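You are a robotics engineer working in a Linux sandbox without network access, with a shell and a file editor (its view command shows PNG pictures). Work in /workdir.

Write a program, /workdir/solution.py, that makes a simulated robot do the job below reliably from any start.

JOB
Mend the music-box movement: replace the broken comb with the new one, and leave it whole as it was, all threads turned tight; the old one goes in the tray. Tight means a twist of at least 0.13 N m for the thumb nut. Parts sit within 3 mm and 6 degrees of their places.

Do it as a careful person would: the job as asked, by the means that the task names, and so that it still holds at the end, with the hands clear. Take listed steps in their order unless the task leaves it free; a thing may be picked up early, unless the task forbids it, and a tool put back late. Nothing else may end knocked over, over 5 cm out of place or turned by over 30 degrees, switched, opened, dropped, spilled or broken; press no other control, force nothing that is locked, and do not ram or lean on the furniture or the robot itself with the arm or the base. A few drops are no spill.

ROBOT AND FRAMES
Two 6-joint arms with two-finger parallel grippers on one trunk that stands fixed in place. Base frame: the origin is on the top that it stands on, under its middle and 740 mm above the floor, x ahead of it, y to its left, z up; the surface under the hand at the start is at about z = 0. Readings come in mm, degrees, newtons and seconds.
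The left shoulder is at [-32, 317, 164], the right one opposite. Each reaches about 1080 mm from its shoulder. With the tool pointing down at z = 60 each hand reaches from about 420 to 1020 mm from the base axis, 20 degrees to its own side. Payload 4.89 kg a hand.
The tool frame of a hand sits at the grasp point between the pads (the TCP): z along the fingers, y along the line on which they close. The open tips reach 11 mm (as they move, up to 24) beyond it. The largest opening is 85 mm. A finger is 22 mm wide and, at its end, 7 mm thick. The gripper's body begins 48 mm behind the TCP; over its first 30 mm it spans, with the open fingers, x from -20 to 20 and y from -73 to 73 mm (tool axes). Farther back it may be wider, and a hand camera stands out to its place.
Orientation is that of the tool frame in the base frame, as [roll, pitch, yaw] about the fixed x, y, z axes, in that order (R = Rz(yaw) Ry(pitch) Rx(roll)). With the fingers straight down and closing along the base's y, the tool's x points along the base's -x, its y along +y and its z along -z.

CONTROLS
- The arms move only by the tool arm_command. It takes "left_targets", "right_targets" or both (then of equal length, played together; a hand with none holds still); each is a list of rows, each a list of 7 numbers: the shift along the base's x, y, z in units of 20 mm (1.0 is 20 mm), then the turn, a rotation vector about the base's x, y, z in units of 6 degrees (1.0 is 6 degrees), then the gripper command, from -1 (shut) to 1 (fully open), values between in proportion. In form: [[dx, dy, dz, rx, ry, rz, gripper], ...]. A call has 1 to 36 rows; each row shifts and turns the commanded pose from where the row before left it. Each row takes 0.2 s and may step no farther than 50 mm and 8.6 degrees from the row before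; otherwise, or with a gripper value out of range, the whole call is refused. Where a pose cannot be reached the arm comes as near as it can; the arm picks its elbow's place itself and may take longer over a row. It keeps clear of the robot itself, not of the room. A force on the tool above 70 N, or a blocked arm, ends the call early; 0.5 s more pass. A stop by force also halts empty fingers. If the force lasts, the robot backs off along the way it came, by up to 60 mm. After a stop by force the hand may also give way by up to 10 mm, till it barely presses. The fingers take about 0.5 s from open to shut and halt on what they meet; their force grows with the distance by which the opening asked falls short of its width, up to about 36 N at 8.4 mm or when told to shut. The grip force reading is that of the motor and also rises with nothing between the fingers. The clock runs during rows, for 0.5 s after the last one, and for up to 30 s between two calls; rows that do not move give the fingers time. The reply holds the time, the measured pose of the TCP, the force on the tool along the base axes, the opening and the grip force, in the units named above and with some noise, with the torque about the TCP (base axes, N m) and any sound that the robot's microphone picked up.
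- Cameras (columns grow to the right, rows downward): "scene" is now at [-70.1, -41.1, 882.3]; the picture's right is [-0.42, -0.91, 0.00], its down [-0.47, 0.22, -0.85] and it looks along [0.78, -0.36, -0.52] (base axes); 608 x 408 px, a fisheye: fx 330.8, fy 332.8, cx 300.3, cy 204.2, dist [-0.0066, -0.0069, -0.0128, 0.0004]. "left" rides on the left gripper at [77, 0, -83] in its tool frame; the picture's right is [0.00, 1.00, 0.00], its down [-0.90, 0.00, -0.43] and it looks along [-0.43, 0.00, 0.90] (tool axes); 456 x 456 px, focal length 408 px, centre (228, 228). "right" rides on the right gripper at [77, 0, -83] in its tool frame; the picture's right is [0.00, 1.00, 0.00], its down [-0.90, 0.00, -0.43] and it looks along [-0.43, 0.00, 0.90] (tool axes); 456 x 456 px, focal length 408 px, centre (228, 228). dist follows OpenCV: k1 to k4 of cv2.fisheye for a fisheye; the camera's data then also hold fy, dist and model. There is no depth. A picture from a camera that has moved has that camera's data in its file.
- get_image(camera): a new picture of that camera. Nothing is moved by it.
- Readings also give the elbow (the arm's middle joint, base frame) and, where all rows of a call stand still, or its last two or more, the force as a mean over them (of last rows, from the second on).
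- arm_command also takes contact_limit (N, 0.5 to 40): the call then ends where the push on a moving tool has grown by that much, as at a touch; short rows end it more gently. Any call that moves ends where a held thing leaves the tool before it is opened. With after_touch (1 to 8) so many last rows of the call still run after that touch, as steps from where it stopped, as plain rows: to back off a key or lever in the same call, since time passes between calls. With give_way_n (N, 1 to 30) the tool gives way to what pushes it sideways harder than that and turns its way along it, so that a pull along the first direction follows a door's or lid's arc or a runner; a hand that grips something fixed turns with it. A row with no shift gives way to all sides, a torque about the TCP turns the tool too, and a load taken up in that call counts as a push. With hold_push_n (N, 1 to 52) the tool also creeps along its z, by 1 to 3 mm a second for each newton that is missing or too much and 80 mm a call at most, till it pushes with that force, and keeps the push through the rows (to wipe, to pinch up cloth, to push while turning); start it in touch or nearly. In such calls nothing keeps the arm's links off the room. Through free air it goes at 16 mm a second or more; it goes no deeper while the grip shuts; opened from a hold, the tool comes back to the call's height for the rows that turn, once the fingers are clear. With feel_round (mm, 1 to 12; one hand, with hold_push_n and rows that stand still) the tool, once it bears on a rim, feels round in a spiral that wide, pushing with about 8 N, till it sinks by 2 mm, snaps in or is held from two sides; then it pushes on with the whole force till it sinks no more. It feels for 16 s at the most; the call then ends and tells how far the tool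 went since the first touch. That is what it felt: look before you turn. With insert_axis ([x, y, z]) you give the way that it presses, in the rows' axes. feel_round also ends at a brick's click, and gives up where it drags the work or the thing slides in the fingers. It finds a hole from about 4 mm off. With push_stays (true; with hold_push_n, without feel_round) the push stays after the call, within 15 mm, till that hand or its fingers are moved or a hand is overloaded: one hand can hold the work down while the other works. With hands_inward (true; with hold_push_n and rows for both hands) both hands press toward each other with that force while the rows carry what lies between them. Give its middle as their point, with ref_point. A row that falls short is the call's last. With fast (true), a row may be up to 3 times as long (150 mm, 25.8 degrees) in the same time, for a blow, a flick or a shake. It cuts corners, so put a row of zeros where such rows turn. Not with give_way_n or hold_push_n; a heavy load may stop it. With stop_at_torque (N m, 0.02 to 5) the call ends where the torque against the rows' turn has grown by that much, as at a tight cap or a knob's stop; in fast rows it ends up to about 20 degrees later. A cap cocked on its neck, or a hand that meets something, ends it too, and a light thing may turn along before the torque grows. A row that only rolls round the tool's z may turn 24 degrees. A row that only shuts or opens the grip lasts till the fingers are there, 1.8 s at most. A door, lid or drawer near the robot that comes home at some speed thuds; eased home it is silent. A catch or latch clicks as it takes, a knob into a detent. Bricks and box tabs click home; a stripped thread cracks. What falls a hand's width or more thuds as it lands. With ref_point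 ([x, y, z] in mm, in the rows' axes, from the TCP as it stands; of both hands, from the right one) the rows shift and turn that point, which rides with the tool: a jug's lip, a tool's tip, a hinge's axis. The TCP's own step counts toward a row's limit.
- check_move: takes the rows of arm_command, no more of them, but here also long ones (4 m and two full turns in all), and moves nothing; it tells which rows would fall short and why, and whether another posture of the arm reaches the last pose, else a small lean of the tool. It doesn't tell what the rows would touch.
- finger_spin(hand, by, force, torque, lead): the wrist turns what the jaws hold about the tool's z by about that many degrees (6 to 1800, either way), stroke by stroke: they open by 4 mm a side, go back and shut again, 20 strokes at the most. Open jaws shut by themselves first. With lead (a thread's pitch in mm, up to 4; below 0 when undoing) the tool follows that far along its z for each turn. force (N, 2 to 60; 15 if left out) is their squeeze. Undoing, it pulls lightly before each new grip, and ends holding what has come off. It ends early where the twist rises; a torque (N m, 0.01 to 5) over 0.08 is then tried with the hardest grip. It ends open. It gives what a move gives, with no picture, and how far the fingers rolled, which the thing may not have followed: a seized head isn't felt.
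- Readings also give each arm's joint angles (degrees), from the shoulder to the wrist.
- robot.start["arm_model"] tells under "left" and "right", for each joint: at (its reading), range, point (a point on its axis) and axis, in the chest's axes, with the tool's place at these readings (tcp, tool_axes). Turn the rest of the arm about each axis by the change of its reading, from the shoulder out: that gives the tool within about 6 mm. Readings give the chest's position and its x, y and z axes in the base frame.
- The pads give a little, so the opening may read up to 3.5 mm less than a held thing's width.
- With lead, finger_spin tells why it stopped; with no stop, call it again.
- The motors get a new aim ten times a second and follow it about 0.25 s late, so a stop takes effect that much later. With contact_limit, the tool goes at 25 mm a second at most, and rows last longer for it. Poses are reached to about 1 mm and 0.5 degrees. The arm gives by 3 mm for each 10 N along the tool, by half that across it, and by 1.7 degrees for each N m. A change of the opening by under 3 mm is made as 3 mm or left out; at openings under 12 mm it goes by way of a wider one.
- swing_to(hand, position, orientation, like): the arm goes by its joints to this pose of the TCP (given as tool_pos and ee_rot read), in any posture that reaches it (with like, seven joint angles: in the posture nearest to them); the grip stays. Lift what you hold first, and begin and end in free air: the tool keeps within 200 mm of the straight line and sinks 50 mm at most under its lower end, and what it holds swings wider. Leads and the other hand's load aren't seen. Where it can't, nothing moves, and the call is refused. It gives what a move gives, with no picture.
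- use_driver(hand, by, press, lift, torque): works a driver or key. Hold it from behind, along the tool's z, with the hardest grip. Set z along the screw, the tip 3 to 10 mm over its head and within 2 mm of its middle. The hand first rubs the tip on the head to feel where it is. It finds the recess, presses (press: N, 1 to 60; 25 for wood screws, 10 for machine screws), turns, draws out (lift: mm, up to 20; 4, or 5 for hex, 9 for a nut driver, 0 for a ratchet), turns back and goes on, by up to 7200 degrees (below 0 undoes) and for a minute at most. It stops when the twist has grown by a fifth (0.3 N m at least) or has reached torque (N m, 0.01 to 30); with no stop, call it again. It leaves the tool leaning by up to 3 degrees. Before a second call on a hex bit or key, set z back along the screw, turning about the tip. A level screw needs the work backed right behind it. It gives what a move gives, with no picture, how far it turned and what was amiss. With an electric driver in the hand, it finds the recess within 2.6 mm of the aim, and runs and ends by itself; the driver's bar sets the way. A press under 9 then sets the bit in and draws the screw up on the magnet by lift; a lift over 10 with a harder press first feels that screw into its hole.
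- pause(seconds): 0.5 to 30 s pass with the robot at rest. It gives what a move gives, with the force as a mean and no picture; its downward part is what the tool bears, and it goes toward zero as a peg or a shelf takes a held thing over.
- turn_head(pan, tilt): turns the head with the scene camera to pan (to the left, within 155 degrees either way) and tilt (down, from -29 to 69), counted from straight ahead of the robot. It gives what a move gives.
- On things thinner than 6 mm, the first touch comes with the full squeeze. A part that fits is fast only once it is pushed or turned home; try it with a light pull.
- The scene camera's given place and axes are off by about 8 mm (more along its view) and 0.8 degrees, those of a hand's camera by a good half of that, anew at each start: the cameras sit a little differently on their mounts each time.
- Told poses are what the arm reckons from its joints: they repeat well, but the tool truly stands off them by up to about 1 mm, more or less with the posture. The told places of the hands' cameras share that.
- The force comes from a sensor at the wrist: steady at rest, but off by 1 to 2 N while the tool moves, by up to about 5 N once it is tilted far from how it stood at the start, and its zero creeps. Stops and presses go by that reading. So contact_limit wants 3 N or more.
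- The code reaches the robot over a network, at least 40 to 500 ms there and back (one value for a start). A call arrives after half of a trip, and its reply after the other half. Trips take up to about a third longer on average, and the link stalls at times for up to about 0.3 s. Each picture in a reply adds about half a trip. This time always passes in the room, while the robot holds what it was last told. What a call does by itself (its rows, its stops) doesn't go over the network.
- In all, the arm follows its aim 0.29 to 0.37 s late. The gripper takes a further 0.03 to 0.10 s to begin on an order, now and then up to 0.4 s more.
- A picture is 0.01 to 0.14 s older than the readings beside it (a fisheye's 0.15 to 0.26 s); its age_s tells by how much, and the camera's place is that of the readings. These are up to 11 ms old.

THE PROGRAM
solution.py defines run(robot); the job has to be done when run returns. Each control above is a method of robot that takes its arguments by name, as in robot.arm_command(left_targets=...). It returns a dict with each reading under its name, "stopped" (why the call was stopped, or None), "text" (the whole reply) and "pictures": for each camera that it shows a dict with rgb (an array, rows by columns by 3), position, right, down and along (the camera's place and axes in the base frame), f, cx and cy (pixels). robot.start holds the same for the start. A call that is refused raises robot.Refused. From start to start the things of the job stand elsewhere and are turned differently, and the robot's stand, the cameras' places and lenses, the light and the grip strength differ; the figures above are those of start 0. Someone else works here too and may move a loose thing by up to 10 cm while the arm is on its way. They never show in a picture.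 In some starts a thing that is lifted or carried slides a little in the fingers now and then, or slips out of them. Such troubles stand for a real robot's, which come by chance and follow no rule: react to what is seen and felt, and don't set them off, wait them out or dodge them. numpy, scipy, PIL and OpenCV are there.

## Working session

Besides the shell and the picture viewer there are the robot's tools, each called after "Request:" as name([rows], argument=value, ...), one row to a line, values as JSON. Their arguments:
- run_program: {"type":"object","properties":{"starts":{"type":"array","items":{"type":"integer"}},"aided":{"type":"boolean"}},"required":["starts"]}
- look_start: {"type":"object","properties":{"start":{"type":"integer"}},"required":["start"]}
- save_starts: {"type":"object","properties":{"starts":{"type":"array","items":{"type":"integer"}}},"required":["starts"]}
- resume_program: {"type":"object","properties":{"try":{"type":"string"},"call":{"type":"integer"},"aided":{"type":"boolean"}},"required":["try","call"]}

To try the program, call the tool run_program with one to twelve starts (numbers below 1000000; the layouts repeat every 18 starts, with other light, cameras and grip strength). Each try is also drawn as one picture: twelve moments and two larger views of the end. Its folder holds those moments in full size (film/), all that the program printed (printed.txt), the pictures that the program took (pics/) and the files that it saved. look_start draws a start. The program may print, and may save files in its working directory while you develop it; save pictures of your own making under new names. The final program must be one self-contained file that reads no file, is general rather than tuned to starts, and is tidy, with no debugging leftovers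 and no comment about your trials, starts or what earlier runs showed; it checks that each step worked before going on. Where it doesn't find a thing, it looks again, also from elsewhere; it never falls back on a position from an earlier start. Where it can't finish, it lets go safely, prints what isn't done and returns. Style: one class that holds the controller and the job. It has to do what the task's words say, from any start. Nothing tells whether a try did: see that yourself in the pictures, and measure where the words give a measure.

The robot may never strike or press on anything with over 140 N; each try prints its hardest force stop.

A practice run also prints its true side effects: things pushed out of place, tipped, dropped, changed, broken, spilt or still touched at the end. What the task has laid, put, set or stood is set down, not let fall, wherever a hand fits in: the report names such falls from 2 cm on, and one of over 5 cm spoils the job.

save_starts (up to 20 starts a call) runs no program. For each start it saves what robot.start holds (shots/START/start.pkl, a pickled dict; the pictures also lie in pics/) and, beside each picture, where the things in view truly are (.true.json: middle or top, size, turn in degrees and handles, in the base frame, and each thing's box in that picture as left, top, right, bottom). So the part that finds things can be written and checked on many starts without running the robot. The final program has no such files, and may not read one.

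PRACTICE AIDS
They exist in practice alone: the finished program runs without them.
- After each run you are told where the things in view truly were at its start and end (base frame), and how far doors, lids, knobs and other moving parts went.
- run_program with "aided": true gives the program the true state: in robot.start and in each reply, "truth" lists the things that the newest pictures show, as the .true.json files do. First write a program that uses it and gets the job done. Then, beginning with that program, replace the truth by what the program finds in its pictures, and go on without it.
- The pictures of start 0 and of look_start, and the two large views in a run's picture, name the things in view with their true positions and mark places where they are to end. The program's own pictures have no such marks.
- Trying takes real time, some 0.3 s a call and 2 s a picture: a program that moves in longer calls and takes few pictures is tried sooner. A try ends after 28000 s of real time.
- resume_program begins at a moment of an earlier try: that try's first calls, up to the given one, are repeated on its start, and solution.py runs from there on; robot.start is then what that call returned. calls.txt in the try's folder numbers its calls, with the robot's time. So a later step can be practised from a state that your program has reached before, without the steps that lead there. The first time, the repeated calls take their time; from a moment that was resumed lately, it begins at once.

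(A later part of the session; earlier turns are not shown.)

```bash
cd /workdir/dev && cat t27.py off.py ex8.py
```

```text
from off import *
def seek(self, views, shape, poses, middle, radius, cell):
    level=middle[2]
    models=[[shape(self.eye_in(v,p)) for v in views] for p in poses]
    size=max(np.linalg.norm(self.apply(p,m[0][:,:3])-middle,axis=1).max() for p,m in zip(poses,models))*1.25
    half=int(size/cell)+2
    ticks=np.arange(-half-int(radius/cell),half+int(radius/cell)+1)*cell
    colours=np.unique(np.vstack([m for ms in models for m in ms])[:,9:12],axis=0)
    F=[]
    for v in views:
        image,seen=self.overhead(v,level,middle[0]+ticks,middle[1]+ticks)
        seen=cv2.erode(seen.astype(np.uint8),np.ones((3,3))); image=cv2.GaussianBlur(image,(0,0),BLUR)
        slopes=np.stack([cv2.Sobel(image,cv2.CV_32F,*o)/-8 for o in ((1,0),(0,1))],2)
        f=[slopes@c.astype(np.float32) for c in colours]
        F.append([x*seen[...,None]/(np.linalg.norm(x,axis=2,keepdims=True)+EPS) for x in f])
    out=[]; inner=ticks[half:-half]
    for p,ms in zip(poses,models):
        score=0; tot=0
        for v,m,fs in zip(views,ms,F):
            eye=(v.tool@self.mount)[:3,3]
            def flat(x): x=self.apply(p,x)-eye; return (eye+x*(level-eye[2])/x[:,2:])[:,:2]-middle[:2]
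            at=flat(m[:,:3]); along,o=(flat(m[:,:3]+m[:,k:k+3]/10)-at for k in (3,6))
            n=along[:,::-1]*[1,-1]/np.linalg.norm(along,axis=1,keepdims=True); n*=np.sign((n*o).sum(1))[:,None]
            col,row=np.clip((at/cell).round().astype(int).T+half,0,2*half); w=m[:,12]**WP
            for c,f in zip(colours,fs):
                k=(m[:,9:12]==c).all(1)
                if not k.any(): continue
                K=np.zeros((2*half+1,2*half+1,2),np.float32); np.add.at(K,(row[k],col[k]),n[k]*w[k,None]); score=score+cv2.matchTemplate(f,K,cv2.TM_CCORR)
            tot+=w.sum()
        r,c=np.unravel_index(score.argmax(),score.shape)
        out.append((score[r,c]/tot,self.nudged(p,[inner[c],inner[r],0,0,0,0])))
    return out
BLUR,EPS,WP,CELL=1,.04,0,1.0
exec(sys.argv[1] if len(sys.argv)>1 else '')
if __name__=='__main__':
  S=[s for s in scenes('017') if s.truth and s.truth['centre'][2]>20]
  for s in S:
    j,V,th=scene_job(s,s.orbit); t=time.time(); T=np.array(s.truth['centre'])
    for v in V: j.blank(v,j.apply(j.nuts[1].pose,j.nuts[1].solid))
    R=[]
    for z in (10,32,43,54,63):
        mid=np.r_[th.pose[:2,3],z]
        P=[j.frame(*mid,yaw,tilt)@j.frame(z=-10) for tilt in (0,47,90,140,180) for yaw in (range(0,360,24) if tilt%180 else (0,))]
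        R+=seek(j,V,th.shape,P,mid,90,CELL)
    R.sort(key=lambda r:-r[0]); E=[np.linalg.norm(j.apply(p,[0,0,8])-T) for _,p in R]
    good=[i for i,e in enumerate(E) if e<9]; bad=[i for i,e in enumerate(E) if e>=14]
    g=good[0] if good else None
    fit=lambda i:j.fit(V,th.shape,R[i][1],(3,3,5,15,15,15),(8,5,4,3))
    s1=''
    if good: p,q=fit(g); s1=f'good#{g} {R[g][0]:.2f} q{q:.2f} err {np.linalg.norm(j.apply(p,[0,0,8])-T):.1f} tilt {j.tilt_of(p):.0f}'
    print(s.d[4:],s.k,s.truth['tilt'],s1,f'| bad {R[bad[0]][0]:.2f} q{max(fit(i)[1] for i in bad[:3]):.2f} {time.time()-t:.0f}s',flush=True)
import sys,pickle,glob,time; sys.path.insert(0,'/workdir/dev')
src=''.join(open(f).read() for f in sorted(glob.glob('/workdir/dev/p[0-9]_*.py')))
exec(src)
np.set_printoptions(suppress=True,linewidth=200,precision=2)
def blankjob():
    j=CombRepair.__new__(CombRepair)
    a=np.radians(25.5); M=np.eye(4); M[:3,:3]=np.array([[0,1,0],[-np.cos(a),0,-np.sin(a)],[-np.sin(a),0,np.cos(a)]]).T; M[:3,3]=77,0,-83
    j.nominal_mount=j.mount=M; return j
def oldview(j,f):
    p,r=pickle.load(open(f,'rb')); tool=np.eye(4)
    tool[:3,:3]=Rotation.from_matrix(np.array([p[k] for k in ("right","down","along")]).T).as_matrix()@j.nominal_mount[:3,:3].T
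    tool[:3,3]=r['right_tool_pos'] if 'right_tool_pos' in r else p['position']-tool[:3,:3]@[77,0,-83]-[1.81,-.59,-.14]
    v=SimpleNamespace(rgb=p['rgb'].astype(np.float32),f=p['f'],tool=tool,centre=np.array([227.5,227.5]),opening=r.get('right_opening',85.1),truth=r.get('truth'))
    j.mask_hand(v); return v
def overlay(j,v,items,sc=2):
    im=cv2.resize(v.rgb[:,:,::-1].astype(np.uint8),None,fx=sc,fy=sc,interpolation=cv2.INTER_CUBIC)
    for c in cv2.findContours(cv2.resize(v.seen,None,fx=sc,fy=sc),cv2.RETR_LIST,cv2.CHAIN_APPROX_SIMPLE)[0]: cv2.polylines(im,[c],True,(255,120,0))
    for shape,pose in items:
        m=shape(j.eye_in(v,pose)); px=j.project(v,j.apply(pose,m[:,:3])); pl,n,ok,seen=j.edges(v,m,pose,2)
        ok=ok&(np.linalg.norm(pl-px,axis=1)<1.3)
        for (a,b),k,s in zip(px,ok,seen):
            if s: cv2.circle(im,(int(((a+.5)*sc-.5)*16),int(((b+.5)*sc-.5)*16)),12,(0,255,0) if k else (0,0,255),-1,cv2.LINE_AA,4)
    return im
def sheet(ims,n,out='/workdir/pics/a.png'):
    ims=list(ims)
    while len(ims)%n: ims.append(ims[0]*0)
    cv2.imwrite(out,np.vstack([np.hstack(ims[i:i+n]) for i in range(0,len(ims),n)]))
def xyzy(j,T): return np.r_[T[:3,3],j.yaw_of(T)]
def parfit(cases,make,p0,reaches=(6,4,2,2),free=None,prior=20):
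    """cases: (job,view,pose); make(job,p)->shape; free: list of pose dofs fitted per case"""
    p=np.array(p0,float); free=list(free or []); n=len(p); x=np.r_[p,np.zeros(len(free)*len(cases))]
    def P(x,i):
        c=np.zeros(6); c[free]=x[n+i*len(free):n+(i+1)*len(free)]; return cases[i][0].nudged(cases[i][2],c)
    def M(x,i):
        j,v,T=cases[i]; return make(j,x[:n])(j.eye_in(v,T))
    for r in reaches:
        E=[j.edges(v,M(x,i),P(x,i),r) for i,(j,v,T) in enumerate(cases)]
        def res(x):
            return np.concatenate([(((j.project(v,j.apply(P(x,i),M(x,i)[:,:3]))-E[i][0])*E[i][1]).sum(1))[E[i][2]] for i,(j,v,T) in enumerate(cases)]+[(x[:n]-p)/prior,x[n:]/prior])
        x=least_squares(res,x,loss='cauchy',f_scale=.5).x
    r=res(x); print('params',x[:n],'inliers',(abs(r)<1).mean().round(2),'found',sum(e[2].sum() for e in E),'/',sum(e[3].sum() for e in E),'med',np.median(abs(r)).round(2))
    return x[:n],[P(x,i) for i in range(len(cases))]
def fixedseg(j,a,b,out,col,n,w=1):
    a,b=np.array(a,float),np.array(b,float); return j.segment(a,b,out,col,w,step=np.linalg.norm(b-a)/(n-1.5))
def rect(j,hx,hy,z,col,inset=8,n=30,eye=None,foot=0):
    o=[]
    for s in(-1,1):
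        l=foot if eye is not None and s*eye[0]>70 else z
        o.append(fixedseg(j,(s*hx,-hy+inset,l),(s*hx,hy-inset,l),(s,0,0),col,n))
        l=foot if eye is not None and s*eye[1]>50 else z
        o.append(fixedseg(j,(-hx+inset,s*hy,l),(hx-inset,s*hy,l),(0,s,0),col,n))
    return np.vstack(o)
def loadview(d,n,j=None):
    x=pickle.load(open(f'/workdir/runs/{d}/v{n}.pkl','rb')); v=SimpleNamespace(**x); v.rgb=cv2.imdecode(v.png,1).astype(np.float32)
    j=j or newjob(); j.mount=v.mount; j.mask_hand(v); v.with_load=v.seen.copy(); return j,v
def newjob(): return CombRepair(SimpleNamespace(start={}))
def fitsheet(d,ns,cols=3,sc=1.4,crop=None):
    fits,_=pickle.load(open(f'/workdir/runs/{d}/fits.pkl','rb')); ims=[]
    for n in ns:
        j,v=loadview(d,n); F=[f for f in fits if f[0]==n]
        if F: j.mount=F[-1][4]; v.seen=np.max([np.unpackbits(f[3]).reshape(456,456) for f in F],0)
        im=overlay(j,v,[((lambda e,m=f[1]:m),f[2]) for f in F],sc)
        if crop: im=im[int(crop[1]*sc):int(crop[3]*sc),int(crop[0]*sc):int(crop[2]*sc)].copy()
        cv2.putText(im,f'{d} v{n}',(5,15),0,.5,(255,255,255)); ims.append(im)
    return ims
def refit(d,n,name,spread=None,k=0,size=330,half=None):
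    import re
    fits,_=pickle.load(open(f'/workdir/runs/{d}/fits.pkl','rb')); names=re.findall(r'fit v(\d+) (\w+) ->',open(f'/workdir/runs/{d}/log.txt').read())
    F=[F for (m,nm),F in zip(names,fits) if int(m)==n and nm==name][k]
    j,v=loadview(d,n); j.mount=F[4]; v.seen=np.unpackbits(F[3]).reshape(456,456)
    j.bar.seated=j.old_comb.seated=j.new_comb.seated=bool(30<F[2][2,3]<50)
    shape=j.plate_model if name in('shape','movement_model') else getattr(j,name)
    p,q=j.fit([v],shape,F[2],spread or (5,5,0,0,0,5*(name!='nut_model')))
    return crop(j,v,shape,p,f'{d[4:]} v{n} q{q:.2f}',size)
def crop(j,v,shape,p,label,size=330):
    px=np.clip(j.project(v,j.apply(p,shape(j.eye_in(v,p))[:,:3])),0,455); c=(px.min(0)+px.max(0))/2; h=(px.max(0)-px.min(0)).max()/2+10
    sc=size/2/h; im=overlay(j,v,[(shape,p)],sc); im=cv2.getRectSubPix(im,(size,size),tuple(float(x) for x in (c+.5)*sc))
    cv2.putText(im,label,(3,14),0,.45,(255,255,255)); return im
def allfits(runs,name,cond=lambda j,v,T:True):
    import re; out=[]
    for d in runs:
        fits,_=pickle.load(open(f'/workdir/runs/{d}/fits.pkl','rb')); names=re.findall(r'fit v(\d+) (\w+) ->',open(f'/workdir/runs/{d}/log.txt').read())
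        for (n,nm),F in zip(names,fits):
            if nm!=name or int(n)<7: continue
            j,v=loadview(d,int(n)); j.mount=F[4]; v.seen=np.unpackbits(F[3]).reshape(456,456); v.label=f'{d[4:]} v{n}'
            if cond(j,v,F[2]): out.append((j,v,F[2]))
    return out
B12=[f'012_start{s}' for s in (0,1,2,3,4,5,6,7,8,9,10)]
def near_truth(name,dy=0,tol=4):
    def c(j,v,T):
        p=j.apply(T,[0,dy,0]); return any(t['name']==name and np.hypot(*(p[:2]-t['centre'][:2]))<tol and abs(t['foot_top_z'][0]-p[2])<4.5 and t['tilt']<5 for t in v.truth)
    return c

def logged(d,n,name,k=0):
    fits,_=pickle.load(open(f'/workdir/runs/{d}/fits.pkl','rb')); F=[F for F in fits if F[0]==n and F[5]==name][k]
    j,v=loadview(d,n); j.mount=F[4]; v.seen=np.unpackbits(F[3]).reshape(456,456); setstate(j,v.state); return j,v,F[2]
def setstate(j,st):
    for t,x in zip(j.things,st['things']): vars(t).update(x)
    j.table_levels,j.wood=list(st['table_levels']),st['wood']; j.held=j.things[st['held'][0]] if st['held'] else None
def truth(v,*names): return [(t['name'],t['centre'],t['yaw'],t['tilt']) for t in v.truth if any(n in t['name'] for n in names)]
def scenes(b):
    out=[]
    for f in sorted(glob.glob(f'/workdir/runs/{b}_start*/scenes.pkl')):
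        for k,s in enumerate(pickle.load(open(f,'rb'))): out.append(SimpleNamespace(d=f.split('/')[-2],k=k,**s))
    return out
def scene_job(s,ns):
    j=newjob(); V=[loadview(s.d,n,j)[1] for n in ns]; setstate(j,V[0].state)
    f=sorted(glob.glob(f'/workdir/runs/{s.d}/state*_*.pkl'))[-1]; j.heights=cv2.imdecode(pickle.load(open(f,'rb'))['heights'],0).astype(np.float32)
    return j,V,j.things[s.thing]
def EXPERIMENT(j):
    """Drops parts here and there, and takes orbit pictures of them; the truth helps to take them up again."""
    rng = np.random.default_rng(int(j.robot.start['pictures']['right']['rgb'][::7, ::7].sum()))
    steps = j.steps(); scenes = []
    NAMES = {'old comb': 'broken comb'}
    def true(th):
        known = [j.apply(t.pose, t.box).mean(0) for t in j.things if t.name == th.name and t is not th]
        T = [t for t in j.truth or [] if t['name'] == NAMES.get(th.name, th.name) and all(np.linalg.norm(k - t['centre']) > 8 for k in known)]
        return T[0] if T else None
    def orbit(th, point):
        ns, seen = [], None
        for yaw in (-100, 0, 100):
            j.travel(j.frame(*point[:2], point[2] + 3.5 * th.room[0] ** 0.8 + 110, yaw) @ j.downward(x=-18)); ns.append(j.look().n); seen = true(th) or seen
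        return ns, seen
    def drop(th, spread, lift):
        home = j.movement.pose @ j.frame(rng.uniform(-1, 1) * spread[0], rng.uniform(-0.6, 1) * spread[1], 0) @ th.home
        tool = j.at_height(j.carry_pose(home), j.clear_height - rng.uniform(0, lift)); j.travel(tool); j.move(tool)
        j.release(); th.lost = True; j.play([], rest=6); j.rise(); j.jaws = j.OPEN
        ns, t = orbit(th, np.r_[th.pose[:2, 3], 40])
        far = [v.n for v in j.survey([j.downward(np.clip(th.pose[0, 3], 420, 670) + a, np.clip(th.pose[1, 3], -540, -340), 290, lean=25.5) for a in (-30, 70)])]
        t = true(th) or t; near = []
        if t and t['centre'][1] < j.movement.pose[1, 3] + 130 and t['centre'][2] > 0:
            near, t2 = orbit(th, np.array(t['centre']) + rng.normal(0, 5, 3)); t = t2 or t
        else: t = None
        scenes.append(dict(thing=j.things.index(th), orbit=ns, far=far, near=near, truth=t)); pickle.dump(scenes, open('scenes.pkl', 'wb'))
        j.note(f'SCENE {th.name} {t and (t["centre"], t["tilt"])}')
        return t
    def regrip(th, t):
        for k in range(3):
            try:
                mid = th.box.mean(0); th.pose = j.frame(*t['centre'], t['yaw']) @ j.frame(*-mid); th.lost = False
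                if th.period == 0 and np.linalg.norm(t['centre'][:2] - (j.movement.pose @ th.home)[:2, 3]) < 3: th.pose[2, 3] = min(th.pose[2, 3], 58)
                tool = j.choose_grip(th); j.travel(tool); j.lower(j.backed(tool, 28)); left = j.feel(tool); j.set_jaws(0.0)
                j.note(f'REGRIP tilt {t["tilt"]} left {left:.1f} opening {j.opening}')
                if j.opening > 7:
                    th.grip = SimpleNamespace(**{**vars(th.grip), 'width': j.opening}); j.held, th.hold = th, np.linalg.inv(j.tool) @ th.pose
                    j.glide(j.nudged(j.tool, [0, 0, 20, 0, 0, 0]), 3); j.rise(); return True
            except RuntimeError as e: j.note(f'REGRIP trouble {e}')
            j.set_jaws(th.grip.jaws); j.rise(); j.look(); t = true(th) or t
        return False
    def series(th, count, spread, lift):
        j.pick(th)
        for k in range(count):
            t = drop(th, spread, lift)
            if not t or not regrip(th, t): return False
        th.pose[2, 3] = 50; j.touch_down(j.carry_pose(j.free_spot(th, th.room)), 0); j.release(); j.withdraw(); return True
    for st in steps[:2]: j.attempt(*st[1:])
    j.nstep = 2; ok = series(j.nuts[0], 5, (14, 12), 15)
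    j.nstep = 3; ok = series(j.nuts[1], 4, (14, 12), 15) and ok
    if ok:
        j.nstep = 4
        if series(j.bar, 2, (10, 12), 20): j.nstep = 5; series(j.old_comb, 2, (25, 25), 10)
    print([(s['thing'], s['truth'] and s['truth']['tilt']) for s in scenes])
```

```bash
cd /workdir/dev && grep -h REGRIP ../runs/017_start*/log.txt | awk '{print}' | cut -c1-70 | paste - - | head -30; cat t14.py; cat t22.py; grep -A14 'STEP 1 ' ../runs/014_start12/log.txt | cut -c1-150 | tail -3; ls ../runs | cut -d_ -f1 | uniq -c | paste -s
```

```text
REGRIP tilt 143 left -0.7 opening 19.2	REGRIP trouble the thumb nut slipped out of the fingers
REGRIP tilt 150 left 0.0 opening 18.4	REGRIP trouble the thumb nut slipped out of the fingers
REGRIP tilt 159 left 1.1 opening 14.0	REGRIP tilt 47 left 0.7 opening 21.6
REGRIP tilt 180 left 0.6 opening 21.1	REGRIP tilt 180 left -1.0 opening 22.0
REGRIP tilt 7 left 2.4 opening 22.0	REGRIP tilt 90 left -0.1 opening 22.9
REGRIP tilt 90 left -0.5 opening 23.8	REGRIP tilt 90 left -0.9 opening 23.8
REGRIP tilt 90 left -0.8 opening 23.1	REGRIP tilt 93 left -1.2 opening 22.8
REGRIP tilt 180 left -0.3 opening 22.1	REGRIP tilt 180 left 1.0 opening 21.1
REGRIP tilt 180 left -0.4 opening 22.1	REGRIP tilt 90 left -0.3 opening 23.8
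REGRIP trouble the thumb nut slipped out of the fingers	REGRIP tilt 90 left -0.3 opening 22.1
REGRIP tilt 52 left 0.5 opening 21.6	REGRIP tilt 180 left -1.2 opening 21.2
REGRIP tilt 90 left 0.6 opening 23.9	REGRIP tilt 48 left 1.7 opening 12.4
REGRIP tilt 90 left -0.2 opening 0.0	REGRIP tilt 90 left -0.5 opening 21.6
REGRIP tilt 160 left -0.7 opening 21.7	REGRIP tilt 90 left -0.2 opening 16.1
REGRIP tilt 90 left 0.0 opening 23.1	REGRIP tilt 180 left -0.4 opening 21.1
REGRIP tilt 47 left 1.9 opening 21.6	REGRIP tilt 150 left -0.3 opening 22.1
REGRIP tilt 180 left 0.4 opening 21.1	REGRIP tilt 90 left -0.1 opening 21.6
REGRIP tilt 47 left 0.9 opening 12.5	REGRIP tilt 0 left 1.3 opening 21.1
REGRIP tilt 0 left 0.0 opening 22.1	REGRIP tilt 90 left -0.8 opening 23.8
REGRIP tilt 0 left -0.6 opening 21.1	REGRIP tilt 90 left 0.4 opening 0.0
REGRIP tilt 90 left -0.8 opening 16.1	REGRIP tilt 90 left 1.3 opening 22.3
from off import *
# prepare() offline on the saved survey views
for d in B12+['012_start14']:
    j=newjob(); V=[loadview(d,n,j)[1] for n in range(1,7)]
    t=time.time(); q=j.fit_mount(V[3:]); 
    try: old=loadview(d,7)[1].mount
    except: old=j.mount
    s=f'{d} mount {q:.2f} d{np.abs(j.gap(old,j.mount)).max(1)}'
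    views=V[:3]
    for v in views: j.mask_hand(v)
    j.map_table(views)
    T={t['name']:t for v in V for t in (v.truth or [])}
    f0=j.fit
    for th,nm,dy in ((j.movement,'music box movement',0),(j.new_comb,'new comb',11.5),(j.tray,'tray',0)):
        Q=[]
        def fit(*a,**k):
            r=f0(*a,**k); Q.append(r); return r
        j.fit=fit
        ok=j.match(views,th)
        tr=T.get(nm); 
        E=[(np.hypot(*(j.apply(p,[0,dy,0])[:2]-tr['centre'][:2])),abs((j.yaw_of(p)-tr['yaw']+th.period/2)%th.period-th.period/2),q) for p,q in Q] if tr else [(99,99,q) for p,q in Q]
        good=[e for e in E if e[0]<8 and e[1]<8]; bad=[e for e in E if not(e[0]<8 and e[1]<8)]
        s+=f' | {th.name} {ok} n{len(good)} good {max([e[2] for e in good],default=0):.2f} bad {max([e[2] for e in bad],default=0):.2f}'+(f' z{th.pose[2,3]:.0f}' if ok else '')
    print(s,f'{time.time()-t:.0f}s',flush=True)
from off import *
# match + choose_grip on the failure scenes of batch 014
def heights(d,call):
    fs=sorted(glob.glob(f'../runs/{d}/state*_*.pkl'),key=lambda f:int(f.split('_')[-1][:-4]))
    return cv2.imdecode(pickle.load(open([f for f in fs if int(f.split('_')[-1][:-4])<=call][-1],'rb'))['heights'],0)
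ims=[]
for spec in sys.argv[1:]:
    d,ns=spec.split(':'); ns=[int(n) for n in ns.split(',')]
    j=newjob(); V=[loadview(d,n,j)[1] for n in ns]; st=V[0].state; setstate(j,st); j.heights=np.minimum(40,heights(d,st['call']))
    th=j.steps()[st['step']][2]; th.seated=False
    t=time.process_time(); ok=j.match(V,th); dt=time.process_time()-t
    nm={'old comb':'broken comb'}.get(th.name,th.name)
    c=j.apply(th.pose,th.box).mean(0)
    tr=min([x for v in V for x in v.truth if x['name']==nm],key=lambda x:np.linalg.norm(c-x['centre']),default=None)
    print(spec,th.name,ok,f'{dt:.0f}s',c,f'tilt {j.tilt_of(th.pose):.0f}','| truth',tr and (tr['centre'],tr['tilt']))
    if not ok: continue
    log=[]; cl=j.clashes
    def clashes(a,b): r=cl(a,b); log.append(r.sum()); return r
    j.clashes=clashes
    tool=j.choose_grip(th); W=list(j.grasps(th)); k=[i for i,w in enumerate(W) if np.allclose(w[2],tool) and w[1] is th.grip][0]
    print('   grip jaws',th.grip.jaws,'at',th.grasp[:3,3],f'yaw {j.yaw_of(tool):.0f} lean {180-j.tilt_of(tool):.0f} drawback {W[k][0]:.1f} clash {log[k]:.1f} min clash {min(log):.1f}')
    v=V[-1]; im=overlay(j,v,[(th.shape,th.pose)],2)
    for p in j.project(v,j.apply(tool,j.finger_tips(th.grip.width,th.grip.jaws))): cv2.circle(im,tuple(int(x) for x in (p+.5)*2),2,(255,0,255),-1)
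    cpx=(j.project(v,c)+.5)*2; im=cv2.getRectSubPix(im,(450,450),tuple(float(x) for x in cpx)); cv2.putText(im,spec,(3,14),0,.45,(255,255,255)); ims.append(im)
if ims: sheet(ims,3)
      1 002	      1 003	      1 004	      1 005	      9 006	      1 007	      1 008	      6 009	      1 010	      1 011	     12 012	     12 013	     12 014	     12 015	      1 016	     10 017grep: ../runs/014_start12/log.txt: No such file or directory
```

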